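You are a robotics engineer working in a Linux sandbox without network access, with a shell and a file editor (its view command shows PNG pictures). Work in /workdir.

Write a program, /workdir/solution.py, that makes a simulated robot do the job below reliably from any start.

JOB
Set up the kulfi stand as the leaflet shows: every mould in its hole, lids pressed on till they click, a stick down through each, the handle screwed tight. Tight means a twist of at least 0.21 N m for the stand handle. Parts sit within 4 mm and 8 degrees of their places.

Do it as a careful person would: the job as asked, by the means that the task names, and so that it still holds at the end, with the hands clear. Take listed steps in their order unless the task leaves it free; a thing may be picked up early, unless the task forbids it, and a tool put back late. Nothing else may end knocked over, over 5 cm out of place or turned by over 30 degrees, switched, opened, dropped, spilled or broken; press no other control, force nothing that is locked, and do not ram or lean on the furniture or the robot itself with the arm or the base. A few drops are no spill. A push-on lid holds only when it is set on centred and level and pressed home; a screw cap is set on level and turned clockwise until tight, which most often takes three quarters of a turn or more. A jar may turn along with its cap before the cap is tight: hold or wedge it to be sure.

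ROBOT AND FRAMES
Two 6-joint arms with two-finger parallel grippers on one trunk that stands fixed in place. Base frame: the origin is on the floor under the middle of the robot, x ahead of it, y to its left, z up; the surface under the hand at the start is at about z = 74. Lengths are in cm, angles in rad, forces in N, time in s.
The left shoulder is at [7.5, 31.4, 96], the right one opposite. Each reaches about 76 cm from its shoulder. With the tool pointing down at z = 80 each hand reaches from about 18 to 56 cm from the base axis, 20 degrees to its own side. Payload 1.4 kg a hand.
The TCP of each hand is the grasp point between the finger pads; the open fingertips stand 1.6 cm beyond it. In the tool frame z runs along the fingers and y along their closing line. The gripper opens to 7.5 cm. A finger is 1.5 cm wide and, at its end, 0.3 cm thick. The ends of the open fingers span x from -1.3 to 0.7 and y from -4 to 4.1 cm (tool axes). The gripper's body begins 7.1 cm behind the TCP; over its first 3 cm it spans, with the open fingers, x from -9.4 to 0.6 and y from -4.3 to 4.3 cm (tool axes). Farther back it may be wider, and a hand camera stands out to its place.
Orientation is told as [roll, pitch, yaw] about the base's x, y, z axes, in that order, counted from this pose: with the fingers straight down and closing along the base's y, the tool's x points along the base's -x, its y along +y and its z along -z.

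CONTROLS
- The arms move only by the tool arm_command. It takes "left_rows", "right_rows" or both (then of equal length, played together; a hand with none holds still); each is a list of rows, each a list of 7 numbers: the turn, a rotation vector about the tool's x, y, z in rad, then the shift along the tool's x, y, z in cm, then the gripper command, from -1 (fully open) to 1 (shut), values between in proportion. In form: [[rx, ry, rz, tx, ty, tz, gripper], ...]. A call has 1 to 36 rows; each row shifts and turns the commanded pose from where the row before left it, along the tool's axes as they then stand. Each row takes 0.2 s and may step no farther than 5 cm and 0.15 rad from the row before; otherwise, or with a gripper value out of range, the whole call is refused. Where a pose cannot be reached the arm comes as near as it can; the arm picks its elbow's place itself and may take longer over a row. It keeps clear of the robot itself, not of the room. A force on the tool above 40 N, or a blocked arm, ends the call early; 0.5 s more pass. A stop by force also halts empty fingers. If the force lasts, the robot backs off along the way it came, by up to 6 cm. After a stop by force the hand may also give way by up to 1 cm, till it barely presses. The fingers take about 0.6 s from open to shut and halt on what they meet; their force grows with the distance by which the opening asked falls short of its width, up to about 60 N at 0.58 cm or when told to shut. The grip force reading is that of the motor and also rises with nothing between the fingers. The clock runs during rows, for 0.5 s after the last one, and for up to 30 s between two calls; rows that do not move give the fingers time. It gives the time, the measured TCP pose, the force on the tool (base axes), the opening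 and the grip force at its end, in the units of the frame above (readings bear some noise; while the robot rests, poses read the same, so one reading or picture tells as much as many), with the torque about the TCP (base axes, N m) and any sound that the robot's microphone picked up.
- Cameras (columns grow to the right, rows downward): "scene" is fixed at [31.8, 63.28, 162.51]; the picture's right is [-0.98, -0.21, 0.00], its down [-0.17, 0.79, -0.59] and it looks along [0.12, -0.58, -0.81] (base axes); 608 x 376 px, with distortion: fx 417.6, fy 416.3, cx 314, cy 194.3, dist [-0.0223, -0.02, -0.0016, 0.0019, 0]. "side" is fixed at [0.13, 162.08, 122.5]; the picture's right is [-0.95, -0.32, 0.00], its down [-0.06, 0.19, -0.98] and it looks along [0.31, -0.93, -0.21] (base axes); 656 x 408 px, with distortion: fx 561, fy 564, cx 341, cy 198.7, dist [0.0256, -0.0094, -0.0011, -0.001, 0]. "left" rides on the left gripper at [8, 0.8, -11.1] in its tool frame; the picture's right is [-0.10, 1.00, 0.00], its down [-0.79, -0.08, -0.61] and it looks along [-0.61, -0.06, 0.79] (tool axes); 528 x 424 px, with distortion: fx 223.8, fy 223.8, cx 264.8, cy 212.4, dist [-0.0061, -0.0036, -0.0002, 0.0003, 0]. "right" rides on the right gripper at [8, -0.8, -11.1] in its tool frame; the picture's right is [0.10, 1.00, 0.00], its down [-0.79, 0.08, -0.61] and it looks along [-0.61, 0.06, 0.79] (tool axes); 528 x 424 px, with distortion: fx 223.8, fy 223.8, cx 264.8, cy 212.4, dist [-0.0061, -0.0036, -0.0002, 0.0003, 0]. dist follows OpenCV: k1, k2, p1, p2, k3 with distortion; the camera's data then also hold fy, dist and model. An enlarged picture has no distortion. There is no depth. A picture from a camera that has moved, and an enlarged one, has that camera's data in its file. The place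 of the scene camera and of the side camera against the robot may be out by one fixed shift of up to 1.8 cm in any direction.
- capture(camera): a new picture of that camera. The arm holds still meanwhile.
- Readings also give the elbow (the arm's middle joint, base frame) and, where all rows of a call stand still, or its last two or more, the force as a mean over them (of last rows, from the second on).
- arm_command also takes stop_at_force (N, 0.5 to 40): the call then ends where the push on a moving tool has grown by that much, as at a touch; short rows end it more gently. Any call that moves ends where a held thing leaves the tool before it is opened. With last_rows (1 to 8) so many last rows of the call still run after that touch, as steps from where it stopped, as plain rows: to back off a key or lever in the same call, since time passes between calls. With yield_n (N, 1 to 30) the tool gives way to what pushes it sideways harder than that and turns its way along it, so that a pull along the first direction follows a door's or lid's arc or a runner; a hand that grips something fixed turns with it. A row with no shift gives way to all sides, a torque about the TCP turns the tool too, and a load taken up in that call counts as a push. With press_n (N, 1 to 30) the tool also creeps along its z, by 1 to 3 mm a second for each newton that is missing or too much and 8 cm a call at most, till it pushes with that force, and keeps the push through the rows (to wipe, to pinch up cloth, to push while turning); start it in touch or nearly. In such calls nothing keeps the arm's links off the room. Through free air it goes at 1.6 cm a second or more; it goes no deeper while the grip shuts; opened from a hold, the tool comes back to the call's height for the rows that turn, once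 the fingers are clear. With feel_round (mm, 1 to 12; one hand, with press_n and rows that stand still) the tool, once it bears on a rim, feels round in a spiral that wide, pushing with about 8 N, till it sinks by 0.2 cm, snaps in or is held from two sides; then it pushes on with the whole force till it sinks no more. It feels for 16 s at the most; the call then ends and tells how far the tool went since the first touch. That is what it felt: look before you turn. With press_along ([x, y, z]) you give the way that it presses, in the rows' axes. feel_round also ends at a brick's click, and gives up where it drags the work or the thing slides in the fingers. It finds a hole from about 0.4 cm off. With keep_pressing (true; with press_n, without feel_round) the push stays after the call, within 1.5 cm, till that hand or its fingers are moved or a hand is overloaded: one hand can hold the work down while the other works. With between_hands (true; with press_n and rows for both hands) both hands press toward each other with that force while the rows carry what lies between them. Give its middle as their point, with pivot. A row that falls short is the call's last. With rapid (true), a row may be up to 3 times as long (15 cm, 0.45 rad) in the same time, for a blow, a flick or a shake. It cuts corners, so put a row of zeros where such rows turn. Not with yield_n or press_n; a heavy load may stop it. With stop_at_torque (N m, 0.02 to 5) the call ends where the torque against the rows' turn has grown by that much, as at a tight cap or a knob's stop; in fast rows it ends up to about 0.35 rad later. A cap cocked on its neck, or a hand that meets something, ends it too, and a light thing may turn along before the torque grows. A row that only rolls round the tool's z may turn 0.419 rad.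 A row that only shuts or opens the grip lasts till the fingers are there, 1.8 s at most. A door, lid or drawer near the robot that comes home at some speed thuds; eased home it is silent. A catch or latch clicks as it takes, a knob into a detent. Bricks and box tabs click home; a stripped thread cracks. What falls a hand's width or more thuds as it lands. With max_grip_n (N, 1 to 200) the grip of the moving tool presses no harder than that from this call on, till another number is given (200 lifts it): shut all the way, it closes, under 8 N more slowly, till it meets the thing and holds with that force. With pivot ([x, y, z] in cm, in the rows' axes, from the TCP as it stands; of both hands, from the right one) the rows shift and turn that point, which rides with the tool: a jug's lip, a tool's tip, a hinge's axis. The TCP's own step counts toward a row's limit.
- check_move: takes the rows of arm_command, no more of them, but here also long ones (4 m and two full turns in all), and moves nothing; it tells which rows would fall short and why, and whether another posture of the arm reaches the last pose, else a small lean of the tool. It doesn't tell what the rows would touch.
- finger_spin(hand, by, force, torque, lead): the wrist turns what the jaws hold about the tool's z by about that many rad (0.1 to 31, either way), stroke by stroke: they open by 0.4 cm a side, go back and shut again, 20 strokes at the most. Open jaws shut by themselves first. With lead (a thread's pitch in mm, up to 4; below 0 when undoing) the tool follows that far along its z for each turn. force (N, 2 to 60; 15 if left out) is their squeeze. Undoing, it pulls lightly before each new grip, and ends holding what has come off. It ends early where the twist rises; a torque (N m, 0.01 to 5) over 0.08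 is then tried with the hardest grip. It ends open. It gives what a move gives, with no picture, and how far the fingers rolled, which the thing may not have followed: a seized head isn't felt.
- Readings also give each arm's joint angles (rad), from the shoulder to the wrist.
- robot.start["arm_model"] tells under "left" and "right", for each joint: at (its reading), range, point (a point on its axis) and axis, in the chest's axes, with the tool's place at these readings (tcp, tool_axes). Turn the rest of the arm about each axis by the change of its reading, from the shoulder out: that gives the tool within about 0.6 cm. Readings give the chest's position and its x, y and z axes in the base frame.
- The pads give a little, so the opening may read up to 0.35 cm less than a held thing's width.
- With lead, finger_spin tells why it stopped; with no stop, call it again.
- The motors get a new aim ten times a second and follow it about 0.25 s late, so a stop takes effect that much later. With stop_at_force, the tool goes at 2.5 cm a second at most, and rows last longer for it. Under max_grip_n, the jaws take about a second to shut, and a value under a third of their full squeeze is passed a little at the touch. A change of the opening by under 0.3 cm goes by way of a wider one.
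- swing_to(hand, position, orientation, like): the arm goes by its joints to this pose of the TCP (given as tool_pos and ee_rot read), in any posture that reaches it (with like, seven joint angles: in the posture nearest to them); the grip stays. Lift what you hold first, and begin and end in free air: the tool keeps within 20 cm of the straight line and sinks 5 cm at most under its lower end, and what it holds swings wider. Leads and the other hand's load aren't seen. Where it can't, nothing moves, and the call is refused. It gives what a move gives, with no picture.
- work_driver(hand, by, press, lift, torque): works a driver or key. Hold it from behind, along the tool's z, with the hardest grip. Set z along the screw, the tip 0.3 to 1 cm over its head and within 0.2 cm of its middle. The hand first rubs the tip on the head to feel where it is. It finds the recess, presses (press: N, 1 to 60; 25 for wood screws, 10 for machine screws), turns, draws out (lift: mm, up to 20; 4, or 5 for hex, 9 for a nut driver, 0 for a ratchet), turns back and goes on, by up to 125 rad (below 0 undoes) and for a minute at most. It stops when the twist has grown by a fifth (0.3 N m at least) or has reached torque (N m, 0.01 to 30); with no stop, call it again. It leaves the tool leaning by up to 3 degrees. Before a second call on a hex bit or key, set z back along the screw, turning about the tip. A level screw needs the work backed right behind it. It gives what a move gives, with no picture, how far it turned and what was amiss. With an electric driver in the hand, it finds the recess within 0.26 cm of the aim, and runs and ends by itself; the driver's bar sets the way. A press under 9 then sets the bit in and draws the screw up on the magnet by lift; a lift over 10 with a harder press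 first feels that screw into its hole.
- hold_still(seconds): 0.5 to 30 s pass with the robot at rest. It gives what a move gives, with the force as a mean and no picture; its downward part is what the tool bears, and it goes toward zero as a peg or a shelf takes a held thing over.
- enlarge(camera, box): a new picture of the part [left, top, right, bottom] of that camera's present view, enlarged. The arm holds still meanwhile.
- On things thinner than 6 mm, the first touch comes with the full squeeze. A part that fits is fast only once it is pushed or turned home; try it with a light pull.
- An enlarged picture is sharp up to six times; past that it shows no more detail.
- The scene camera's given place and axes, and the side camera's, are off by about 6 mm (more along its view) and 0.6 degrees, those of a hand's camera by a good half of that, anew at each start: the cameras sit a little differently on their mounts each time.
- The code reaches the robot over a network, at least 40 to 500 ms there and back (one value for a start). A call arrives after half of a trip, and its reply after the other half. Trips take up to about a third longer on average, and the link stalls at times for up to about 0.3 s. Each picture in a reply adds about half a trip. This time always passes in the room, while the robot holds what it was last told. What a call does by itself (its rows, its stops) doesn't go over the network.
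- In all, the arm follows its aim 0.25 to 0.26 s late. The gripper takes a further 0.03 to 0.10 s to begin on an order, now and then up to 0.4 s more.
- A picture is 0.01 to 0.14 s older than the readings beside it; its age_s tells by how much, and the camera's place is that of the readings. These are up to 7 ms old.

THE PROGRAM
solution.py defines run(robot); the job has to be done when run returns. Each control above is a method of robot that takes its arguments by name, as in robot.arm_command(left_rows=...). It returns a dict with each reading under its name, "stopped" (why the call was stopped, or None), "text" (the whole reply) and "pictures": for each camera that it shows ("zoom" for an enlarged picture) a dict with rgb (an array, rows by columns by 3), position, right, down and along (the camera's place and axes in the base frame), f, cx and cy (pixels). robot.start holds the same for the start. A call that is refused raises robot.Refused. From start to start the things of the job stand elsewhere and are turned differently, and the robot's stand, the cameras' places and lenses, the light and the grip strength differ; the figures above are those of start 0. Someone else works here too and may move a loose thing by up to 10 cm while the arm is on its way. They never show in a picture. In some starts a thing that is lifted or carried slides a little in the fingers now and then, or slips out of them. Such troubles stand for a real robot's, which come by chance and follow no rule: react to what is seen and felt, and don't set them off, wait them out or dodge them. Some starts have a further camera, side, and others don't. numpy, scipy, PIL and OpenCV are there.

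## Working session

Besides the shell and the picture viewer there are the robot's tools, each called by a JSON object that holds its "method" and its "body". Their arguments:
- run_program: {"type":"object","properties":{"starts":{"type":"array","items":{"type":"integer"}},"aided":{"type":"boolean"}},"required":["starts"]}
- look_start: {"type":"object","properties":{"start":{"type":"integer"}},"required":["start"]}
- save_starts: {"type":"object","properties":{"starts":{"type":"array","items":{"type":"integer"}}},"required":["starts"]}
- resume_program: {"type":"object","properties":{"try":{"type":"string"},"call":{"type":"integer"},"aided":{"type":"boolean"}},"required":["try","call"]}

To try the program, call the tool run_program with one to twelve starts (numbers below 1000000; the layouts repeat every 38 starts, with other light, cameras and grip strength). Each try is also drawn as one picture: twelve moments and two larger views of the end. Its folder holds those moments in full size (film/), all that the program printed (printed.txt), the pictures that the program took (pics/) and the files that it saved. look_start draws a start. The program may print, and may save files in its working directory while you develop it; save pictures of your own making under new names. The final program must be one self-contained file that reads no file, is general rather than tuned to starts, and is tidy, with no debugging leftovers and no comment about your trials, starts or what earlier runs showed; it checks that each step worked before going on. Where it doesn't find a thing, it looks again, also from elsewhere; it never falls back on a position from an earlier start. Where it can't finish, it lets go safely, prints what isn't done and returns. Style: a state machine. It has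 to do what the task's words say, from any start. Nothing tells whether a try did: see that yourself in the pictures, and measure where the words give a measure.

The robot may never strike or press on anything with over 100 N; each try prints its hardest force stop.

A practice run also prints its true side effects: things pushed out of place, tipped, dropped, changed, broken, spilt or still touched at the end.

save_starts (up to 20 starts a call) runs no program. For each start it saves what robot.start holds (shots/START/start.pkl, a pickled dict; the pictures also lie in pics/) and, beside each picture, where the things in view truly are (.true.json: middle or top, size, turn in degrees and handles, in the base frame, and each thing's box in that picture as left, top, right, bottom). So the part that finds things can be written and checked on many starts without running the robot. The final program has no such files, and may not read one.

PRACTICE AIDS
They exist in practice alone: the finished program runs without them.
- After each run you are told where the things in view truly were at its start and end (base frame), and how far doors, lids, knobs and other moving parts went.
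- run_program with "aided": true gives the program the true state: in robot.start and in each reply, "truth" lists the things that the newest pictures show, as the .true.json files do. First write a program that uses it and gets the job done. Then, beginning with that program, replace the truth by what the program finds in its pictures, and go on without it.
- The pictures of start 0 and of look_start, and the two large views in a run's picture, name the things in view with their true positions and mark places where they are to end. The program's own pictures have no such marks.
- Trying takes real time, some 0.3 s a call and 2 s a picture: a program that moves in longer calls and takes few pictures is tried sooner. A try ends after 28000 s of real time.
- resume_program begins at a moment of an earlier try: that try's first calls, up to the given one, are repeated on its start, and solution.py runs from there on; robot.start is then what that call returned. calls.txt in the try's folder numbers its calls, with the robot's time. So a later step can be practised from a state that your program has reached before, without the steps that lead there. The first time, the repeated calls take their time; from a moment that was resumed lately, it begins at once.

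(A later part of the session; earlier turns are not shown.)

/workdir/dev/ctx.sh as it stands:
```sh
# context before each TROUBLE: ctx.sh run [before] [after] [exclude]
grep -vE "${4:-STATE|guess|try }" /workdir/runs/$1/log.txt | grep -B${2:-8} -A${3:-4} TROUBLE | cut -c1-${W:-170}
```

{"method": "run_program", "body": {"starts": [6,7,8,9,10,11,13,14,15,16,17,18], "aided": true}}

```text
start 6: the program ran to its end; ended at 816 s after 603 calls; force stops 0; side effects: none; picture: runs/024_start6/film.png
truly, at the start (base frame, cm): kulfi stand middle [48.8, 8.4, 78.1], turned -88.0 degrees; holder plate middle [55.0, -26.9, 76.0], turned -80.0 degrees; kulfi mould middle [34.4, 40.8, 79.6], turned -91.0 degrees; kulfi mould middle [34.2, 32.6, 79.6], turned -91.0 degrees; kulfi mould middle [34.0, 24.4, 79.6], turned -91.0 degrees; kulfi mould middle [42.9, 40.6, 79.6], turned -91.0 degrees; kulfi mould middle [42.7, 32.4, 79.6], turned -91.0 degrees; kulfi mould middle [42.5, 24.2, 79.6], turned -91.0 degrees; bamboo stick middle [52.2, 42.3, 81.7], turned -91.0 degrees; bamboo stick middle [52.5, 38.2, 81.7], turned -91.0 degrees; bamboo stick middle [52.2, 34.2, 81.7], turned -91.0 degrees; bamboo stick middle [52.3, 30.3, 81.7], turned -91.0 degrees; bamboo stick middle [51.9, 26.2, 81.7], turned -91.0 degrees; bamboo stick middle [51.8, 22.4, 81.7], turned -91.0 degrees; mould lid middle [38.7, -8.1, 76.2], turned -94.0 degrees; mould lid middle [38.2, -15.9, 76.2], turned -94.0 degrees
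truly, at the end (base frame, cm): kulfi stand middle [39.2, 7.7, 78.1], turned -91.0 degrees; holder plate middle [39.3, 7.7, 80.0], turned -35.0 degrees; kulfi mould middle [44.6, 10.2, 78.7], turned -177.0 degrees; kulfi mould middle [44.2, 4.2, 78.7], turned -135.0 degrees; kulfi mould middle [38.7, 1.7, 78.7], turned -76.0 degrees; kulfi mould middle [34.3, 11.1, 78.7], turned -167.0 degrees; kulfi mould middle [33.8, 5.1, 78.7], turned -143.0 degrees; kulfi mould middle [39.7, 13.6, 78.7], turned -113.0 degrees; bamboo stick middle [34.4, 11.1, 81.1], turned -147.0 degrees; bamboo stick middle [39.8, 13.5, 81.1], turned -135.0 degrees; bamboo stick middle [33.9, 5.0, 81.1], turned -147.0 degrees; bamboo stick middle [44.7, 10.2, 81.1], turned -124.0 degrees; bamboo stick middle [38.7, 1.7, 81.1], turned -132.0 degrees; bamboo stick middle [44.3, 4.2, 81.1], turned -119.0 degrees; mould lid middle [34.3, 11.1, 83.1], turned -64.0 degrees; mould lid middle [44.2, 4.2, 83.1], turned -68.0 degrees
the stand is set up; the handle bore a twist of 0.45 N m

start 7: the program ran to its end; ended at 841 s after 623 calls; force stops 0; side effects: none; picture: runs/024_start7/film.png
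truly, at the start (base frame, cm): kulfi stand middle [47.9, 7.6, 78.1], turned -86.0 degrees; holder plate middle [52.3, -25.3, 76.0], turned -76.0 degrees; kulfi mould middle [36.5, 40.2, 79.6], turned -90.0 degrees; kulfi mould middle [36.5, 32.0, 79.6], turned -90.0 degrees; kulfi mould middle [36.5, 23.8, 79.6], turned -90.0 degrees; kulfi mould middle [45.0, 40.2, 79.6], turned -90.0 degrees; kulfi mould middle [45.0, 32.0, 79.6], turned -90.0 degrees; kulfi mould middle [45.0, 23.8, 79.6], turned -90.0 degrees; bamboo stick middle [54.3, 42.2, 81.7], turned -90.0 degrees; bamboo stick middle [54.7, 38.0, 81.7], turned -90.0 degrees; bamboo stick middle [54.5, 34.0, 81.7], turned -90.0 degrees; bamboo stick middle [54.5, 30.0, 81.7], turned -90.0 degrees; bamboo stick middle [54.3, 26.0, 81.7], turned -90.0 degrees; bamboo stick middle [54.3, 22.2, 81.7], turned -90.0 degrees; mould lid middle [34.7, -7.8, 76.2], turned -90.0 degrees; mould lid middle [34.7, -15.6, 76.2], turned -90.0 degrees
truly, at the end (base frame, cm): kulfi stand middle [38.2, 7.0, 78.1], turned -85.0 degrees; holder plate middle [38.3, 7.0, 80.0], turned -29.0 degrees; kulfi mould middle [43.3, 10.0, 78.7], turned -166.0 degrees; kulfi mould middle [43.5, 4.1, 78.7], turned -128.0 degrees; kulfi mould middle [38.4, 1.0, 78.7], turned -69.0 degrees; kulfi mould middle [33.1, 9.9, 78.7], turned -161.0 degrees; kulfi mould middle [33.1, 3.8, 78.7], turned -140.0 degrees; kulfi mould middle [38.2, 13.0, 78.7], turned -108.0 degrees; bamboo stick middle [33.1, 9.8, 81.1], turned -140.0 degrees; bamboo stick middle [38.3, 13.0, 81.1], turned -127.0 degrees; bamboo stick middle [33.1, 3.7, 81.1], turned -138.0 degrees; bamboo stick middle [43.4, 10.0, 81.1], turned -117.0 degrees; bamboo stick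 middle [38.4, 1.0, 81.1], turned -126.0 degrees; bamboo stick middle [43.5, 4.0, 81.1], turned -114.0 degrees; mould lid middle [33.1, 9.9, 83.1], turned -70.0 degrees; mould lid middle [43.5, 4.1, 83.1], turned -53.0 degrees
insert: the plate has caught on something
insert: the plate has caught on something
insert: the handle has caught on something
the stand is set up; the handle bore a twist of 0.45 N m

start 8: the program ran to its end; ended at 1080 s after 618 calls; force stops 0; side effects: none; picture: runs/024_start8/film.png
truly, at the start (base frame, cm): kulfi stand middle [53.0, 6.0, 78.1], turned -89.0 degrees; holder plate middle [52.1, -28.3, 76.0], turned -78.0 degrees; kulfi mould middle [35.0, 39.7, 79.6], turned -89.0 degrees; kulfi mould middle [35.1, 31.5, 79.6], turned -89.0 degrees; kulfi mould middle [35.2, 23.3, 79.6], turned -89.0 degrees; kulfi mould middle [43.5, 39.8, 79.6], turned -89.0 degrees; kulfi mould middle [43.6, 31.6, 79.6], turned -89.0 degrees; kulfi mould middle [43.7, 23.4, 79.6], turned -89.0 degrees; bamboo stick middle [52.8, 41.8, 81.7], turned -89.0 degrees; bamboo stick middle [53.1, 37.7, 81.7], turned -89.0 degrees; bamboo stick middle [53.1, 33.7, 81.7], turned -89.0 degrees; bamboo stick middle [53.3, 29.8, 81.7], turned -89.0 degrees; bamboo stick middle [53.0, 25.7, 81.7], turned -89.0 degrees; bamboo stick middle [53.1, 21.9, 81.7], turned -89.0 degrees; mould lid middle [35.2, -10.1, 76.2], turned -92.0 degrees; mould lid middle [34.9, -17.9, 76.2], turned -92.0 degrees
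truly, at the end (base frame, cm): kulfi stand middle [37.9, 5.4, 78.1], turned -85.0 degrees; holder plate middle [38.0, 5.4, 80.0], turned -26.0 degrees; kulfi mould middle [42.9, 8.7, 78.7], turned -173.0 degrees; kulfi mould middle [43.3, 2.7, 78.7], turned -123.0 degrees; kulfi mould middle [38.4, -0.5, 78.7], turned -65.0 degrees; kulfi mould middle [32.6, 8.1, 78.7], turned -108.0 degrees; kulfi mould middle [33.0, 2.0, 78.7], turned -132.0 degrees; kulfi mould middle [37.6, 11.5, 78.7], turned -105.0 degrees; bamboo stick middle [32.6, 8.0, 81.1], turned -137.0 degrees; bamboo stick middle [37.5, 11.4, 81.1], turned -125.0 degrees; bamboo stick middle [33.0, 2.0, 81.1], turned -135.0 degrees; bamboo stick middle [42.9, 8.6, 81.1], turned -114.0 degrees; bamboo stick middle [38.4, -0.6, 81.1], turned -117.0 degrees; bamboo stick middle [43.3, 2.7, 81.1], turned -109.0 degrees; mould lid middle [32.6, 8.1, 83.1], turned -77.0 degrees; mould lid middle [43.3, 2.7, 83.1], turned -48.0 degrees
insert: the handle has caught on something
the stand is set up; the handle bore a twist of 0.45 N m

start 9: the program ran to its end; ended at 852 s after 610 calls; force stops 0; side effects: none; picture: runs/024_start9/film.png
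truly, at the start (base frame, cm): kulfi stand middle [49.5, 6.6, 78.1], turned -90.0 degrees; holder plate middle [56.1, -26.2, 76.0], turned -69.0 degrees; kulfi mould middle [36.5, 40.2, 79.6], turned -90.0 degrees; kulfi mould middle [36.5, 32.0, 79.6], turned -90.0 degrees; kulfi mould middle [36.5, 23.8, 79.6], turned -90.0 degrees; kulfi mould middle [45.0, 40.2, 79.6], turned -90.0 degrees; kulfi mould middle [45.0, 32.0, 79.6], turned -90.0 degrees; kulfi mould middle [45.0, 23.8, 79.6], turned -90.0 degrees; bamboo stick middle [54.3, 42.2, 81.7], turned -90.0 degrees; bamboo stick middle [54.7, 38.0, 81.7], turned -90.0 degrees; bamboo stick middle [54.5, 34.0, 81.7], turned -90.0 degrees; bamboo stick middle [54.5, 30.0, 81.7], turned -90.0 degrees; bamboo stick middle [54.3, 26.0, 81.7], turned -90.0 degrees; bamboo stick middle [54.3, 22.2, 81.7], turned -90.0 degrees; mould lid middle [36.5, -10.8, 76.2], turned -83.0 degrees; mould lid middle [37.5, -18.6, 76.2], turned -83.0 degrees
truly, at the end (base frame, cm): kulfi stand middle [39.7, 5.1, 78.1], turned -88.0 degrees; holder plate middle [39.7, 5.2, 80.0], turned -23.0 degrees; kulfi mould middle [44.5, 8.7, 78.7], turned -176.0 degrees; kulfi mould middle [45.1, 2.7, 78.7], turned -128.0 degrees; kulfi mould middle [40.3, -0.8, 78.7], turned -69.0 degrees; kulfi mould middle [34.1, 7.5, 78.7], turned -152.0 degrees; kulfi mould middle [34.8, 1.6, 78.7], turned -137.0 degrees; kulfi mould middle [39.0, 11.1, 78.7], turned -110.0 degrees; bamboo stick middle [34.2, 7.5, 81.1], turned -143.0 degrees; bamboo stick middle [38.9, 11.1, 81.1], turned -131.0 degrees; bamboo stick middle [34.8, 1.5, 81.1], turned -139.0 degrees; bamboo stick middle [44.6, 8.6, 81.1], turned -118.0 degrees; bamboo stick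 middle [40.4, -0.9, 81.1], turned -126.0 degrees; bamboo stick middle [45.2, 2.7, 81.1], turned -114.0 degrees; mould lid middle [34.1, 7.5, 83.1], turned -70.0 degrees; mould lid middle [39.0, 11.1, 83.1], turned -100.0 degrees
the stand is set up; the handle bore a twist of 0.46 N m

start 10: the program ran to its end; ended at 829 s after 620 calls; force stops 0; side effects: none; picture: runs/024_start10/film.png
truly, at the start (base frame, cm): kulfi stand middle [48.5, 7.2, 78.1], turned -96.0 degrees; holder plate middle [52.0, -25.9, 76.0], turned -74.0 degrees; kulfi mould middle [34.8, 39.6, 79.6], turned -86.0 degrees; kulfi mould middle [35.3, 31.4, 79.6], turned -86.0 degrees; kulfi mould middle [35.9, 23.2, 79.6], turned -86.0 degrees; kulfi mould middle [43.3, 40.2, 79.6], turned -86.0 degrees; kulfi mould middle [43.8, 32.0, 79.6], turned -86.0 degrees; kulfi mould middle [44.4, 23.8, 79.6], turned -86.0 degrees; bamboo stick middle [52.5, 42.7, 81.7], turned -86.0 degrees; bamboo stick middle [53.1, 38.6, 81.7], turned -86.0 degrees; bamboo stick middle [53.2, 34.6, 81.7], turned -86.0 degrees; bamboo stick middle [53.4, 30.6, 81.7], turned -86.0 degrees; bamboo stick middle [53.5, 26.6, 81.7], turned -86.0 degrees; bamboo stick middle [53.8, 22.8, 81.7], turned -86.0 degrees; mould lid middle [33.9, -8.8, 76.2], turned -88.0 degrees; mould lid middle [34.2, -16.6, 76.2], turned -88.0 degrees
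truly, at the end (base frame, cm): kulfi stand middle [37.9, 5.6, 78.1], turned -97.0 degrees; holder plate middle [37.9, 5.6, 80.0], turned -29.0 degrees; kulfi mould middle [43.1, 8.7, 78.7], turned -164.0 degrees; kulfi mould middle [43.1, 2.7, 78.7], turned -126.0 degrees; kulfi mould middle [38.1, -0.5, 78.7], turned -79.0 degrees; kulfi mould middle [32.6, 8.5, 78.7], turned -150.0 degrees; kulfi mould middle [32.8, 2.5, 78.7], turned -134.0 degrees; kulfi mould middle [37.8, 11.6, 78.7], turned -106.0 degrees; bamboo stick middle [32.6, 8.5, 81.1], turned -135.0 degrees; bamboo stick middle [37.8, 11.7, 81.1], turned -125.0 degrees; bamboo stick middle [32.8, 2.4, 81.1], turned -138.0 degrees; bamboo stick middle [43.0, 8.6, 81.1], turned -115.0 degrees; bamboo stick middle [38.0, -0.5, 81.1], turned -124.0 degrees; bamboo stick middle [43.0, 2.7, 81.1], turned -112.0 degrees; mould lid middle [32.6, 8.5, 83.1], turned -69.0 degrees; mould lid middle [43.1, 2.7, 83.1], turned -52.0 degrees
insert: the plate has caught on something
the stand is set up; the handle bore a twist of 0.60 N m

start 11: the program ran to its end; ended at 1034 s after 574 calls; force stops 0; side effects: none; picture: runs/024_start11/film.png
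truly, at the start (base frame, cm): kulfi stand middle [51.4, 5.5, 78.1], turned -89.0 degrees; holder plate middle [52.1, -27.9, 76.0], turned -72.0 degrees; kulfi mould middle [36.5, 40.2, 79.6], turned -90.0 degrees; kulfi mould middle [36.5, 32.0, 79.6], turned -90.0 degrees; kulfi mould middle [36.5, 23.8, 79.6], turned -90.0 degrees; kulfi mould middle [45.0, 40.2, 79.6], turned -90.0 degrees; kulfi mould middle [45.0, 32.0, 79.6], turned -90.0 degrees; kulfi mould middle [45.0, 23.8, 79.6], turned -90.0 degrees; bamboo stick middle [54.3, 42.2, 81.7], turned -90.0 degrees; bamboo stick middle [54.7, 38.0, 81.7], turned -90.0 degrees; bamboo stick middle [54.5, 34.0, 81.7], turned -90.0 degrees; bamboo stick middle [54.5, 30.0, 81.7], turned -90.0 degrees; bamboo stick middle [54.3, 26.0, 81.7], turned -90.0 degrees; bamboo stick middle [54.3, 22.2, 81.7], turned -90.0 degrees; mould lid middle [33.4, -11.5, 76.2], turned -86.0 degrees; mould lid middle [34.0, -19.3, 76.2], turned -86.0 degrees
truly, at the end (base frame, cm): kulfi stand middle [36.9, 4.7, 78.1], turned -87.0 degrees; holder plate middle [37.0, 4.7, 80.0], turned -24.0 degrees; kulfi mould middle [41.8, 8.1, 78.7], turned -168.0 degrees; kulfi mould middle [42.5, 2.3, 78.7], turned -129.0 degrees; kulfi mould middle [37.6, -1.3, 78.7], turned -72.0 degrees; kulfi mould middle [31.5, 7.2, 78.7], turned -154.0 degrees; kulfi mould middle [32.2, 1.1, 78.7], turned -139.0 degrees; kulfi mould middle [36.3, 10.6, 78.7], turned -105.0 degrees; bamboo stick middle [31.5, 7.3, 81.1], turned -143.0 degrees; bamboo stick middle [36.2, 10.5, 81.1], turned -131.0 degrees; bamboo stick middle [32.1, 1.1, 81.1], turned -141.0 degrees; bamboo stick middle [41.9, 8.1, 81.1], turned -119.0 degrees; bamboo stick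 middle [37.6, -1.4, 81.1], turned -127.0 degrees; bamboo stick middle [42.6, 2.2, 81.1], turned -115.0 degrees; mould lid middle [31.5, 7.2, 83.1], turned -62.0 degrees; mould lid middle [42.5, 2.3, 83.1], turned -43.0 degrees
insert: the handle has caught on something
the stand is set up; the handle bore a twist of 0.46 N m

start 13: the program ran to its end; ended at 1035 s after 627 calls; force stops 0; side effects: none; picture: runs/024_start13/film.png
truly, at the start (base frame, cm): kulfi stand middle [50.3, 6.6, 78.1], turned -97.0 degrees; holder plate middle [55.2, -27.6, 76.0], turned -74.0 degrees; kulfi mould middle [33.7, 40.8, 79.6], turned -92.0 degrees; kulfi mould middle [33.4, 32.6, 79.6], turned -92.0 degrees; kulfi mould middle [33.1, 24.4, 79.6], turned -92.0 degrees; kulfi mould middle [42.2, 40.5, 79.6], turned -92.0 degrees; kulfi mould middle [41.9, 32.3, 79.6], turned -92.0 degrees; kulfi mould middle [41.5, 24.1, 79.6], turned -92.0 degrees; bamboo stick middle [51.6, 42.0, 81.7], turned -92.0 degrees; bamboo stick middle [51.8, 38.0, 81.7], turned -92.0 degrees; bamboo stick middle [51.4, 33.9, 81.7], turned -92.0 degrees; bamboo stick middle [51.3, 29.9, 81.7], turned -92.0 degrees; bamboo stick middle [50.9, 25.9, 81.7], turned -92.0 degrees; bamboo stick middle [50.8, 22.1, 81.7], turned -92.0 degrees; mould lid middle [37.1, -10.6, 76.2], turned -88.0 degrees; mould lid middle [37.4, -18.4, 76.2], turned -88.0 degrees
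truly, at the end (base frame, cm): kulfi stand middle [36.6, 5.9, 78.1], turned -98.0 degrees; holder plate middle [36.7, 5.9, 80.0], turned -24.0 degrees; kulfi mould middle [41.5, 9.3, 78.7], turned -173.0 degrees; kulfi mould middle [42.1, 3.5, 78.7], turned -134.0 degrees; kulfi mould middle [37.2, 0.0, 78.7], turned -69.0 degrees; kulfi mould middle [31.2, 8.4, 78.7], turned -157.0 degrees; kulfi mould middle [36.2, 11.9, 78.7], turned -127.0 degrees; kulfi mould middle [31.7, 2.4, 78.7], turned -131.0 degrees; bamboo stick middle [31.2, 8.4, 81.1], turned -147.0 degrees; bamboo stick middle [36.2, 11.8, 81.1], turned -133.0 degrees; bamboo stick middle [31.7, 2.4, 81.1], turned -156.0 degrees; bamboo stick middle [41.6, 9.2, 81.1], turned -122.0 degrees; bamboo stick middle [37.3, -0.1, 81.1], turned -129.0 degrees; bamboo stick middle [42.1, 3.4, 81.1], turned -117.0 degrees; mould lid middle [31.2, 8.4, 83.1], turned -63.0 degrees; mould lid middle [42.1, 3.5, 83.1], turned -45.0 degrees
insert: the handle has caught on something
insert: the handle has caught on something
the stand is set up; the handle bore a twist of 0.46 N m

start 14: the program ran to its end; ended at 281 s after 189 calls; force stops 0; side effects: kulfi lid3 is still touched; picture: runs/024_start14/film.png
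truly, at the start (base frame, cm): kulfi stand middle [46.5, 7.4, 78.1], turned -87.0 degrees; holder plate middle [51.2, -26.2, 76.0], turned -80.0 degrees; kulfi mould middle [36.5, 40.2, 79.6], turned -90.0 degrees; kulfi mould middle [36.5, 32.0, 79.6], turned -90.0 degrees; kulfi mould middle [36.5, 23.8, 79.6], turned -90.0 degrees; kulfi mould middle [45.0, 40.2, 79.6], turned -90.0 degrees; kulfi mould middle [45.0, 32.0, 79.6], turned -90.0 degrees; kulfi mould middle [45.0, 23.8, 79.6], turned -90.0 degrees; bamboo stick middle [54.3, 42.2, 81.7], turned -90.0 degrees; bamboo stick middle [54.7, 38.0, 81.7], turned -90.0 degrees; bamboo stick middle [54.5, 34.0, 81.7], turned -90.0 degrees; bamboo stick middle [54.5, 30.0, 81.7], turned -90.0 degrees; bamboo stick middle [54.3, 26.0, 81.7], turned -90.0 degrees; bamboo stick middle [54.3, 22.2, 81.7], turned -90.0 degrees; mould lid middle [35.0, -7.3, 76.2], turned -94.0 degrees; mould lid middle [34.4, -15.1, 76.2], turned -94.0 degrees
truly, at the end (base frame, cm): kulfi stand middle [38.5, 7.4, 78.1], turned -86.0 degrees; holder plate middle [38.4, 7.4, 80.0], turned -38.0 degrees; kulfi mould middle [37.7, 1.4, 78.7], turned -102.0 degrees; kulfi mould middle [43.3, 3.7, 78.7], turned -130.0 degrees; kulfi mould middle [43.9, 9.7, 78.7], turned -143.0 degrees; kulfi mould middle [33.8, 11.2, 78.7], turned -120.0 degrees; kulfi mould middle [39.4, 13.3, 78.7], turned -120.0 degrees; kulfi mould middle [33.0, 5.1, 78.7], turned -124.0 degrees; bamboo stick middle [54.3, 42.2, 81.7], turned -90.0 degrees; bamboo stick middle [54.7, 38.0, 81.7], turned -90.0 degrees; bamboo stick middle [54.5, 34.0, 81.7], turned -90.0 degrees; bamboo stick middle [54.5, 30.0, 81.7], turned -90.0 degrees; bamboo stick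 middle [54.3, 26.0, 81.7], turned -90.0 degrees; bamboo stick middle [54.3, 22.2, 81.7], turned -90.0 degrees; mould lid middle [35.0, -7.3, 76.2], turned -94.0 degrees; mould lid middle [34.4, -15.1, 76.2], turned -94.0 degrees
pick: the plate is not where it should be

  File "solution.py", line 1192, in step
    return getattr(self, state)()
           ~~~~~~~~~~~~~~~~~~~~^^
  File "solution.py", line 1339, in aim
    self.look_at_stand(hand.frame().p, slides(part, 0.03 if look else 0.15))
    ~~~~~~~~~~~~~~~~~~^^^^^^^^^^^^^^^^^^^^^^^^^^^^^^^^^^^^^^^^^^^^^^^^^^^^^^
  File "solution.py", line 1265, in look_at_stand
    world.loosen(pile, shift=0.03, lean=0.005)
    ~~~~~~~~~~~~^^^^^^^^^^^^^^^^^^^^^^^^^^^^^^
  File "solution.py", line 704, in loosen
    pivot = bodies[0].p if pivot is None else pivot
            ~~~~~~^^^
IndexError: list index out of range

start 15: the program ran to its end; ended at 960 s after 638 calls; force stops 0; side effects: none; picture: runs/024_start15/film.png
truly, at the start (base frame, cm): kulfi stand middle [47.0, 7.5, 78.1], turned -94.0 degrees; holder plate middle [52.4, -26.2, 76.0], turned -80.0 degrees; kulfi mould middle [37.5, 40.1, 79.6], turned -91.0 degrees; kulfi mould middle [37.4, 31.9, 79.6], turned -91.0 degrees; kulfi mould middle [37.3, 23.7, 79.6], turned -91.0 degrees; kulfi mould middle [46.0, 40.0, 79.6], turned -91.0 degrees; kulfi mould middle [45.9, 31.8, 79.6], turned -91.0 degrees; kulfi mould middle [45.8, 23.6, 79.6], turned -91.0 degrees; bamboo stick middle [55.4, 41.8, 81.7], turned -91.0 degrees; bamboo stick middle [55.7, 37.6, 81.7], turned -91.0 degrees; bamboo stick middle [55.4, 33.6, 81.7], turned -91.0 degrees; bamboo stick middle [55.4, 29.6, 81.7], turned -91.0 degrees; bamboo stick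 middle [55.4, 25.6, 81.7], turned -91.0 degrees; bamboo stick middle [55.1, 21.8, 81.7], turned -91.0 degrees; mould lid middle [36.1, -7.4, 76.2], turned -94.0 degrees; mould lid middle [35.6, -15.2, 76.2], turned -94.0 degrees
truly, at the end (base frame, cm): kulfi stand middle [40.1, 6.9, 78.1], turned -92.0 degrees; holder plate middle [40.1, 6.9, 80.0], turned -36.0 degrees; kulfi mould middle [39.4, 0.8, 78.7], turned -98.0 degrees; kulfi mould middle [45.1, 3.4, 78.7], turned -127.0 degrees; kulfi mould middle [45.5, 9.4, 78.7], turned -145.0 degrees; kulfi mould middle [35.1, 10.4, 78.7], turned -117.0 degrees; kulfi mould middle [40.7, 12.9, 78.7], turned -118.0 degrees; kulfi mould middle [34.6, 4.3, 78.7], turned -121.0 degrees; bamboo stick middle [35.2, 10.5, 81.1], turned -137.0 degrees; bamboo stick middle [34.7, 4.2, 81.1], turned -146.0 degrees; bamboo stick middle [40.8, 12.9, 81.1], turned -120.0 degrees; bamboo stick middle [39.5, 0.8, 81.1], turned -130.0 degrees; bamboo stick middle [45.5, 9.3, 81.1], turned -111.0 degrees; bamboo stick middle [45.1, 3.4, 81.1], turned -113.0 degrees; mould lid middle [35.1, 10.4, 83.1], turned -75.0 degrees; mould lid middle [45.1, 3.4, 83.1], turned -68.0 degrees
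insert: the plate has caught on something
press_home: the lid does not click
not sure that a stick sits in its place
the stand is set up; the handle bore a twist of 0.47 N m

start 16: the program ran to its end; ended at 997 s after 602 calls; force stops 0; side effects: none; picture: runs/024_start16/film.png
truly, at the start (base frame, cm): kulfi stand middle [52.4, 6.6, 78.1], turned -90.0 degrees; holder plate middle [51.3, -27.5, 76.0], turned -74.0 degrees; kulfi mould middle [36.5, 40.2, 79.6], turned -90.0 degrees; kulfi mould middle [36.5, 32.0, 79.6], turned -90.0 degrees; kulfi mould middle [36.5, 23.8, 79.6], turned -90.0 degrees; kulfi mould middle [45.0, 40.2, 79.6], turned -90.0 degrees; kulfi mould middle [45.0, 32.0, 79.6], turned -90.0 degrees; kulfi mould middle [45.0, 23.8, 79.6], turned -90.0 degrees; bamboo stick middle [54.3, 42.2, 81.7], turned -90.0 degrees; bamboo stick middle [54.7, 38.0, 81.7], turned -90.0 degrees; bamboo stick middle [54.5, 34.0, 81.7], turned -90.0 degrees; bamboo stick middle [54.5, 30.0, 81.7], turned -90.0 degrees; bamboo stick middle [54.3, 26.0, 81.7], turned -90.0 degrees; bamboo stick middle [54.3, 22.2, 81.7], turned -90.0 degrees; mould lid middle [33.2, -10.5, 76.2], turned -88.0 degrees; mould lid middle [33.5, -18.3, 76.2], turned -88.0 degrees
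truly, at the end (base frame, cm): kulfi stand middle [37.3, 5.2, 78.1], turned -88.0 degrees; holder plate middle [37.4, 5.2, 80.0], turned -22.0 degrees; kulfi mould middle [42.0, 9.0, 78.7], turned -175.0 degrees; kulfi mould middle [43.0, 3.0, 78.7], turned -127.0 degrees; kulfi mould middle [38.2, -0.7, 78.7], turned -70.0 degrees; kulfi mould middle [31.8, 7.4, 78.7], turned -153.0 degrees; kulfi mould middle [32.7, 1.5, 78.7], turned -137.0 degrees; kulfi mould middle [36.5, 11.2, 78.7], turned -110.0 degrees; bamboo stick middle [31.8, 7.5, 81.1], turned -144.0 degrees; bamboo stick middle [36.6, 11.2, 81.1], turned -129.0 degrees; bamboo stick middle [32.8, 1.5, 81.1], turned -139.0 degrees; bamboo stick middle [42.1, 9.0, 81.1], turned -117.0 degrees; bamboo stick middle [38.2, -0.7, 81.1], turned -126.0 degrees; bamboo stick middle [43.1, 3.0, 81.1], turned -112.0 degrees; mould lid middle [31.8, 7.4, 83.1], turned -66.0 degrees; mould lid middle [43.0, 3.0, 83.1], turned -46.0 degrees
insert: the handle has caught on something
the stand is set up; the handle bore a twist of 0.45 N m

start 17: the program ran to its end; ended at 965 s after 586 calls; force stops 0; side effects: none; picture: runs/024_start17/film.png
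truly, at the start (base frame, cm): kulfi stand middle [53.4, 7.7, 78.1], turned -91.0 degrees; holder plate middle [53.7, -27.6, 76.0], turned -72.0 degrees; kulfi mould middle [36.5, 40.2, 79.6], turned -90.0 degrees; kulfi mould middle [36.5, 32.0, 79.6], turned -90.0 degrees; kulfi mould middle [36.5, 23.8, 79.6], turned -90.0 degrees; kulfi mould middle [45.0, 40.2, 79.6], turned -90.0 degrees; kulfi mould middle [45.0, 32.0, 79.6], turned -90.0 degrees; kulfi mould middle [45.0, 23.8, 79.6], turned -90.0 degrees; bamboo stick middle [54.3, 42.2, 81.7], turned -90.0 degrees; bamboo stick middle [54.7, 38.0, 81.7], turned -90.0 degrees; bamboo stick middle [54.5, 34.0, 81.7], turned -90.0 degrees; bamboo stick middle [54.5, 30.0, 81.7], turned -90.0 degrees; bamboo stick middle [54.3, 26.0, 81.7], turned -90.0 degrees; bamboo stick middle [54.3, 22.2, 81.7], turned -90.0 degrees; mould lid middle [35.2, -11.0, 76.2], turned -86.0 degrees; mould lid middle [35.7, -18.8, 76.2], turned -86.0 degrees
truly, at the end (base frame, cm): kulfi stand middle [38.7, 5.3, 78.1], turned -89.0 degrees; holder plate middle [38.6, 5.4, 80.0], turned -23.0 degrees; kulfi mould middle [43.4, 8.9, 78.7], turned -175.0 degrees; kulfi mould middle [44.1, 3.0, 78.7], turned -126.0 degrees; kulfi mould middle [39.3, -0.6, 78.7], turned -68.0 degrees; kulfi mould middle [33.1, 7.8, 78.7], turned -151.0 degrees; kulfi mould middle [33.8, 1.7, 78.7], turned -136.0 degrees; kulfi mould middle [37.8, 11.2, 78.7], turned -108.0 degrees; bamboo stick middle [33.1, 7.8, 81.1], turned -140.0 degrees; bamboo stick middle [37.9, 11.2, 81.1], turned -127.0 degrees; bamboo stick middle [33.9, 1.6, 81.1], turned -137.0 degrees; bamboo stick middle [43.4, 8.9, 81.1], turned -116.0 degrees; bamboo stick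 middle [39.3, -0.7, 81.1], turned -124.0 degrees; bamboo stick middle [44.1, 3.0, 81.1], turned -112.0 degrees; mould lid middle [33.1, 7.8, 83.1], turned -71.0 degrees; mould lid middle [44.1, 3.0, 83.1], turned -42.0 degrees
the stand is set up; the handle bore a twist of 0.47 N m

start 18: the program ran to its end; ended at 1033 s after 627 calls; force stops 0; side effects: none; picture: runs/024_start18/film.png
truly, at the start (base frame, cm): kulfi stand middle [46.1, 8.5, 78.1], turned -92.0 degrees; holder plate middle [55.3, -25.9, 76.0], turned -66.0 degrees; kulfi mould middle [36.6, 40.6, 79.6], turned -89.0 degrees; kulfi mould middle [36.8, 32.4, 79.6], turned -89.0 degrees; kulfi mould middle [37.1, 24.2, 79.6], turned -89.0 degrees; kulfi mould middle [45.1, 40.8, 79.6], turned -89.0 degrees; kulfi mould middle [45.3, 32.6, 79.6], turned -89.0 degrees; kulfi mould middle [45.6, 24.4, 79.6], turned -89.0 degrees; bamboo stick middle [54.4, 43.0, 81.7], turned -89.0 degrees; bamboo stick middle [54.9, 38.8, 81.7], turned -89.0 degrees; bamboo stick middle [54.8, 34.8, 81.7], turned -89.0 degrees; bamboo stick middle [54.9, 30.8, 81.7], turned -89.0 degrees; bamboo stick middle [54.8, 26.8, 81.7], turned -89.0 degrees; bamboo stick middle [54.9, 23.0, 81.7], turned -89.0 degrees; mould lid middle [35.1, -11.4, 76.2], turned -80.0 degrees; mould lid middle [36.4, -19.1, 76.2], turned -80.0 degrees
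truly, at the end (base frame, cm): kulfi stand middle [38.4, 5.2, 78.1], turned -93.0 degrees; holder plate middle [38.4, 5.1, 80.0], turned -23.0 degrees; kulfi mould middle [43.1, 8.7, 78.7], turned -161.0 degrees; kulfi mould middle [43.9, 2.8, 78.7], turned -131.0 degrees; kulfi mould middle [39.2, -0.8, 78.7], turned -73.0 degrees; kulfi mould middle [32.8, 7.5, 78.7], turned -157.0 degrees; kulfi mould middle [33.7, 1.5, 78.7], turned -140.0 degrees; kulfi mould middle [37.7, 11.1, 78.7], turned -112.0 degrees; bamboo stick middle [32.9, 7.4, 81.1], turned -146.0 degrees; bamboo stick middle [37.8, 11.0, 81.1], turned -132.0 degrees; bamboo stick middle [33.7, 1.4, 81.1], turned -143.0 degrees; bamboo stick middle [43.2, 8.7, 81.1], turned -121.0 degrees; bamboo stick middle [39.1, -0.9, 81.1], turned -128.0 degrees; bamboo stick middle [43.9, 2.7, 81.1], turned -116.0 degrees; mould lid middle [43.9, 2.8, 83.1], turned -54.0 degrees; mould lid middle [43.1, 8.7, 83.1], turned -56.0 degrees
insert: the plate has caught on something
pick: the lid is not where it should be
aim: the stick does not come to rest over its place
the stand is set up; the handle bore a twist of 0.50 N m
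```

```bash
cd /workdir; grep -vE "STATE|guess|try |settle|stance" runs/024_start14/log.txt | awk '$1>=20' | grep -E "seated|TROUB|regain|aim lid|choose|look" | cut -c1-200 | tail -12; bash dev/ctx.sh 024_start14 3 6 "STATE|settle"
```

```text
 163  235.9    look ['left', 'right'] mould 0.72 group 0.64 lid:0.47 wid:0.41 sta:0.64 mou:0.98 mou:0.72 mou:0.57 mou:0.60 pla:0.67
 163  235.9 seated mould [ 0.06 -0.04  0.01] miss 0.09 tilt 0.4
 163  235.9 choose mould [44.8  39.77 75.18] left [14. 20. 26. 32.]
 165  240.2    look ['left'] mould 0.66 group 0.00 nar:0.89 mou:0.66 sti:0.35 sti:0.38 sti:0.29
 172  251.0    look ['left', 'right'] mould 0.68 group 0.72 lid:0.82 lid:0.81 lid:0.80 sta:0.68 nar:0.91 mou:0.76 mou:0.82 mou:0.57 mou:0.68 mou:0.72 mou:0.68 sti:0.76 sti:0.74 sti:0.73 sti:0.76 sti:0
 175  254.7    look ['left', 'right'] mould 0.65 group 0.72 lid:0.84 lid:0.78 lid:0.81 sta:0.70 nar:0.91 mou:0.80 mou:0.75 mou:0.62 mou:0.68 mou:0.72 mou:0.65 sti:0.52 sti:0.65 sti:0.55 sti:0.69 sti:0
 181  264.1    look ['left', 'right'] mould 0.75 group 0.66 sta:0.49 nar:0.89 mou:0.66 mou:0.64 mou:0.69 mou:0.75 pla:0.66
 181  264.1 seated mould [-0.04 -0.01  0.02] miss 0.04 tilt 0.9
 181  264.1 choose lid [ 31.73 -31.01  75.16] right [20. 26. 32. 38.]
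 184  270.8    look ['right'] lid 0.81 group 0.00 lid:0.64 lid:0.81 wid:0.54
    self.look_at_stand(hand.frame().p, slides(part, 0.03 if look else 0.15))
  File "solution.py", line 1265, in look_at_stand
  33   52.1       guess (0.15, 0.0, 0.0, 0.0) -0.026 [ 49.55 -27.03  75.23]
  33   52.1       guess (0.7, 0.0, 0.08, 0.0) -0.017 [ 49.69 -27.12  75.22]
  33   52.1    look ['right'] plate -0.03 group 0.00 lid:0.61 pla:-0.03 wid:0.88 han:0.72
  33   52.1 TROUBLE pick the plate is not where it should be
  38   58.1    try plate 0.96 [ 48.66 -24.05  75.2 ] -> [ 48.74 -24.09  75.21] 0.97 131
  38   58.1 choose plate [ 48.74 -24.09  75.21] right [14. 20. 26. 32.]
  38   58.1    stance [14.  0.] 6.68
  40   62.7       guess (0.15, 0.0, 0.0, 0.0) 0.978 [ 48.7  -24.19  75.25]
  40   62.7    look ['right'] plate 0.98 group 0.00 lid:0.72 wid:0.92 han:0.70 pla:0.98
  43   67.6    grip plate 2.35 33.2
```

```bash
cd /workdir && grep -vE "STATE|try |guess" runs/024_start15/log.txt | grep -B16 -A26 "does not click" | cut -c1-150; grep "final stick" runs/024_start15/log.txt;  grep -vE "STATE|try " runs/024_start18/log.txt | grep -B5 -A8 "lid is not where" | cut -c1-150;  grep -vE "STATE|try |guess|settle" runs/024_start18/log.txt | grep -B12 -A10 "come to rest" | cut -c1-150
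```

```text
 292  430.9    look ['right', 'left'] lid 0.87 group 0.74 lid:0.71 lid:0.76 lid:0.70 lid:0.85 lid:0.87 lid:0.78 pla:0.71 wid:0.94 sta:0.63 mou:0.75 mo
 292  430.9    aim lid [-0.31  0.13  0.35] tilt 0.5 in hand [-0.12 -0.08  0.36]
 293  432.8      settle [ 0.17 -0.04  0.21] [-3.31  1.68  3.89 -5.53 -5.15 -2.31]
 294  433.8      settle [0.08 0.04 0.17] [-5.1   0.55  0.47 -2.89 -4.12 -1.26]
 296  433.8    look ['right', 'left'] lid 0.87 group 0.72 lid:0.66 lid:0.76 lid:0.71 lid:0.85 lid:0.87 lid:0.76 pla:0.69 wid:0.95 sta:0.63 mou:0.72 mo
 296  433.8    aim lid [-0.15 -0.04  0.16] tilt 0.3 in hand [-0.13 -0.08  0.36]
 297  435.6      settle [ 0.08 -0.06  0.06] [-5.1   0.55  0.47 -2.89 -4.12 -1.26]
 298  436.6      settle [ 0.13  0.01 -0.03] [-5.29  0.28 -0.63 -1.52 -0.57  1.17]
 299  437.5      settle [-0.06  0.09 -0.05] [-5.27  0.66 -0.45 -4.56  1.91 -0.41]
 300  438.4      settle [-0.13  0.01 -0.1 ] [-4.85  0.67  0.96 -6.8  -0.61  0.1 ]
 301  439.3      settle [ 0.01 -0.16 -0.14] [-4.54 -0.14  4.87 -9.1  -3.34 -0.41]
 302  440.2      settle [-0.07 -0.05 -0.05] [ -7.    -0.39   9.09 -11.68  -5.46  -2.21]
 303  442.3    in lid 1.2 [0.21 0.05 0.03] [0.7 0.9 4.6]
 304  444.1    press 8 [-0.08 -0.11 -0.08] [3.8 3.6 6.8]
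 305  445.8    press 14 [-0.32 -0.19 -0.76] [ 0.5  0.  10.9]
 306  447.5    press 20 [-0.32 -0.04 -1.03] [-2.  -2.7 15.8]
 306  447.5 TROUBLE press_home the lid does not click
 308  451.6    stance [ 14. -30.] 0.95
 311  453.6    look ['right', 'left'] lid 0.89 group 0.75 lid:0.68 lid:0.81 lid:0.71 lid:0.79 lid:0.89 lid:0.78 pla:0.70 wid:0.95 sta:0.70 han:0.57 mo
 311  453.6    aim lid [-0.17  0.09  2.36] tilt 10.4 in hand [-0.05 -0.04  0.29]
 312  456.2      settle [-0.04  0.03  0.18] [0. 0. 0. 0. 0. 0.]
 314  456.2    look ['right', 'left'] lid 0.88 group 0.71 lid:0.71 lid:0.80 lid:0.72 lid:0.87 lid:0.88 lid:0.82 pla:0.68 wid:0.95 sta:0.63 han:0.51 mo
 314  456.2    aim lid [-0.04 -0.13  0.13] tilt 0.7 in hand [-0.06 -0.05  0.31]
 315  458.2      settle [0.02 0.02 0.29] [0. 0. 0. 0. 0. 0.]
 316  459.2      settle [0.15 0.03 0.1 ] [-0.82 -6.05  2.8  -1.85 -2.24 -2.13]
 317  460.1      settle [-0.   -0.06 -0.15] [-2.64 -9.19  6.65 -8.93 -3.96 -3.77]
 318  461.1      settle [ 0.04  0.03 -0.08] [-3.74 -6.13  5.13 -7.17 -5.24 -2.71]
 319  463.2    in lid 1.2 [0.18 0.19 0.01] [0.4 0.  3.9]
 320  465.4    press 8 [-0.38 -0.24 -0.28] [1.9 2.7 7.5]
 321  467.3    [arm_command] stopped=None ['heard: snap']
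 321  467.3    press 14 [-0.38 -0.13 -1.18] [0.2 0.9 9. ]
 326  473.3    look ['right', 'left'] lid 0.84 group 0.71 lid:0.50 lid:0.81 lid:0.72 lid:0.86 lid:0.84 lid:0.85 pla:0.63 wid:0.95 sta:0.70 mou:0.73 mo
 326  473.3 seated lid [-0.26 -0.05  0.11] miss 0.25 tilt 1.7
 326  473.3 choose lid [51.11 -7.93 75.2 ] right [14. 20. 26. 32.]
 326  473.3    stance [ 20. -20.] 1.2
 328  477.2    look ['right'] lid 0.84 group 0.00 lid:0.84 wid:0.96 han:0.30
 329  479.4      settle [-0.08 -0.03 -0.46] [0. 0. 0. 0. 0. 0.]
 330  480.3      settle [ 0.11 -0.04 -0.04] [-2.67  7.08 -1.63 -1.   -8.06 -1.12]
 331  482.2    grip lid 4.86 26.9
 332  483.4    stance [20. 50.] 0.76
 335  488.0    look ['right', 'left'] lid 0.81 group 0.73 lid:0.71 lid:0.64 lid:0.68 lid:0.86 lid:0.83 lid:0.81 pla:0.64 wid:0.92 sta:0.71 nar:0.97 mo
 335  488.0    aim lid [0.04 0.11 2.71] tilt 1.3 in hand [-0.15 -0.02  0.33]
 336  490.6      settle [-0.02 -0.19 -0.41] [0. 0. 0. 0. 0. 0.]
 638  959.4 final stick miss 0.05 dz 0.01 tilt 0.4 support 0.83 (58)
 638  959.4 final stick miss 0.15 dz 0.01 tilt 1.2 support 0.24 (56)
 638  959.4 final stick miss 0.08 dz 0.00 tilt 0.7 support 0.84 (54)
 638  959.4 final stick miss 0.07 dz -0.00 tilt 0.6 support 0.80 (54)
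 638  959.4 final stick miss 0.07 dz -0.01 tilt 0.5 support 0.63 (54)
 638  959.4 final stick miss 0.08 dz -0.00 tilt 0.3 support 0.86 (58)
 186  311.6 choose lid [ 36.6  -26.88  75.17] right [20. 26. 32. 38.]
 187  315.9    stance [20. -0.] 1.53
 189  318.8       guess (0.15, 0.0, 0.0, 0.0) 0.001 [ 36.59 -26.9   75.17]
 189  318.8       guess (0.7, 0.0, 0.08, 0.0) 0.0 [ 36.46 -26.81  75.18]
 189  318.8    look ['right'] lid 0.00 group 0.00 lid:0.80 lid:0.84 lid:0.00 wid:0.86
 189  318.8 TROUBLE pick the lid is not where it should be
 194  325.9 choose lid [ 35.36 -19.16  75.2 ] right [20. 26. 32. 38.]
 194  325.9    stance [20.  0.] 1.55
 196  329.7       guess (0.15, 0.0, 0.0, 0.0) 0.84 [ 35.38 -19.09  75.2 ]
 196  329.7    look ['right'] lid 0.84 group 0.00 lid:0.84 lid:0.79 lid:0.63
 197  332.1      settle [-0.21 -0.09 -0.19] [0. 0. 0. 0. 0. 0.]
 198  333.2      settle [-0.12 -0.05 -0.09] [-0.04  0.7   6.25 -5.73  1.04  1.88]
 199  334.2      settle [-0.04 -0.05  0.06] [ 0.12  1.66  7.68 -5.61  2.19  3.93]
 200  336.0    grip lid 4.84 26.1
 401  637.6    grip stick 0.45 18.4
 402  639.2    stance [14. -0.] 1.89
 405  643.6    look ['left', 'right'] stick 0.92 group 0.76 lid:0.79 lid:0.83 lid:0.86 lid:0.85 lid:0.88 pla:0.68 wid:0.91 sta:0.40 han:0.77 nar:0.94 
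 405  643.6    aim stick [-0.06 -0.23  3.73] tilt 0.2 in hand [ 0.18  0.   10.58]
 408  646.8    look ['left', 'right'] stick 0.90 group 0.76 lid:0.76 lid:0.82 lid:0.86 lid:0.85 lid:0.87 pla:0.68 wid:0.90 sta:0.45 han:0.71 nar:0.94 
 408  646.8    aim stick [ 0.02 -0.3   0.55] tilt 0.2 in hand [ 0.18  0.   10.59]
 411  649.2    look ['left', 'right'] stick 0.91 group 0.76 lid:0.76 lid:0.83 lid:0.85 lid:0.86 lid:0.88 pla:0.67 wid:0.90 sta:0.47 han:0.71 nar:0.94 
 411  649.2    aim stick [ 0.03 -0.3   0.53] tilt 0.1 in hand [ 0.19  0.   10.61]
 414  651.6    look ['left', 'right'] stick 0.91 group 0.76 lid:0.77 lid:0.82 lid:0.86 lid:0.86 lid:0.88 pla:0.66 wid:0.91 sta:0.44 han:0.70 nar:0.94 
 414  651.6    aim stick [ 0.04 -0.3   0.51] tilt 0.1 in hand [ 0.19  0.   10.63]
 417  654.1    look ['left', 'right'] stick 0.90 group 0.75 lid:0.75 lid:0.81 lid:0.85 lid:0.85 lid:0.86 pla:0.67 wid:0.90 sta:0.47 han:0.69 nar:0.94 
 417  654.1    aim stick [ 0.04 -0.31  0.5 ] tilt 0.1 in hand [ 0.19  0.   10.64]
 418  656.5 TROUBLE aim the stick does not come to rest over its place
 420  659.0    stance [14.  0.] 1.89
 423  660.9    look ['left', 'right'] stick 0.93 group 0.75 lid:0.77 lid:0.82 lid:0.85 lid:0.86 lid:0.88 pla:0.67 wid:0.91 sta:0.38 han:0.74 nar:0.94 
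 423  660.9    aim stick [ 0.09 -0.27  3.23] tilt 0.6 in hand [ 0.19  0.   10.61]
 426  664.2    look ['left', 'right'] stick 0.90 group 0.75 lid:0.75 lid:0.80 lid:0.84 lid:0.84 lid:0.87 pla:0.65 wid:0.90 sta:0.45 han:0.66 nar:0.94 
 426  664.2    aim stick [ 0.11 -0.27  0.43] tilt 0.4 in hand [ 0.19  0.   10.61]
 430  670.9    in stick 1.2 [-0.03  0.09 -1.13] [ 1.8 -2.3  0.8]
 431  673.7    in stick 10.0 [ 0.07  0.01 -9.61] [0.9 0.  0.4]
 435  676.9    look ['left', 'right'] stick 0.78 group 0.74 lid:0.73 lid:0.78 lid:0.74 lid:0.81 lid:0.84 pla:0.61 wid:0.73 sta:0.64 nar:0.93 mou:0.72 
 435  676.9 seated stick [ 0.13 -0.03  0.  ] miss 0.06 tilt 0.5
 435  676.9 choose stick [54.28 38.86 75.2 ] left [17. 23. 29. 35.]
```

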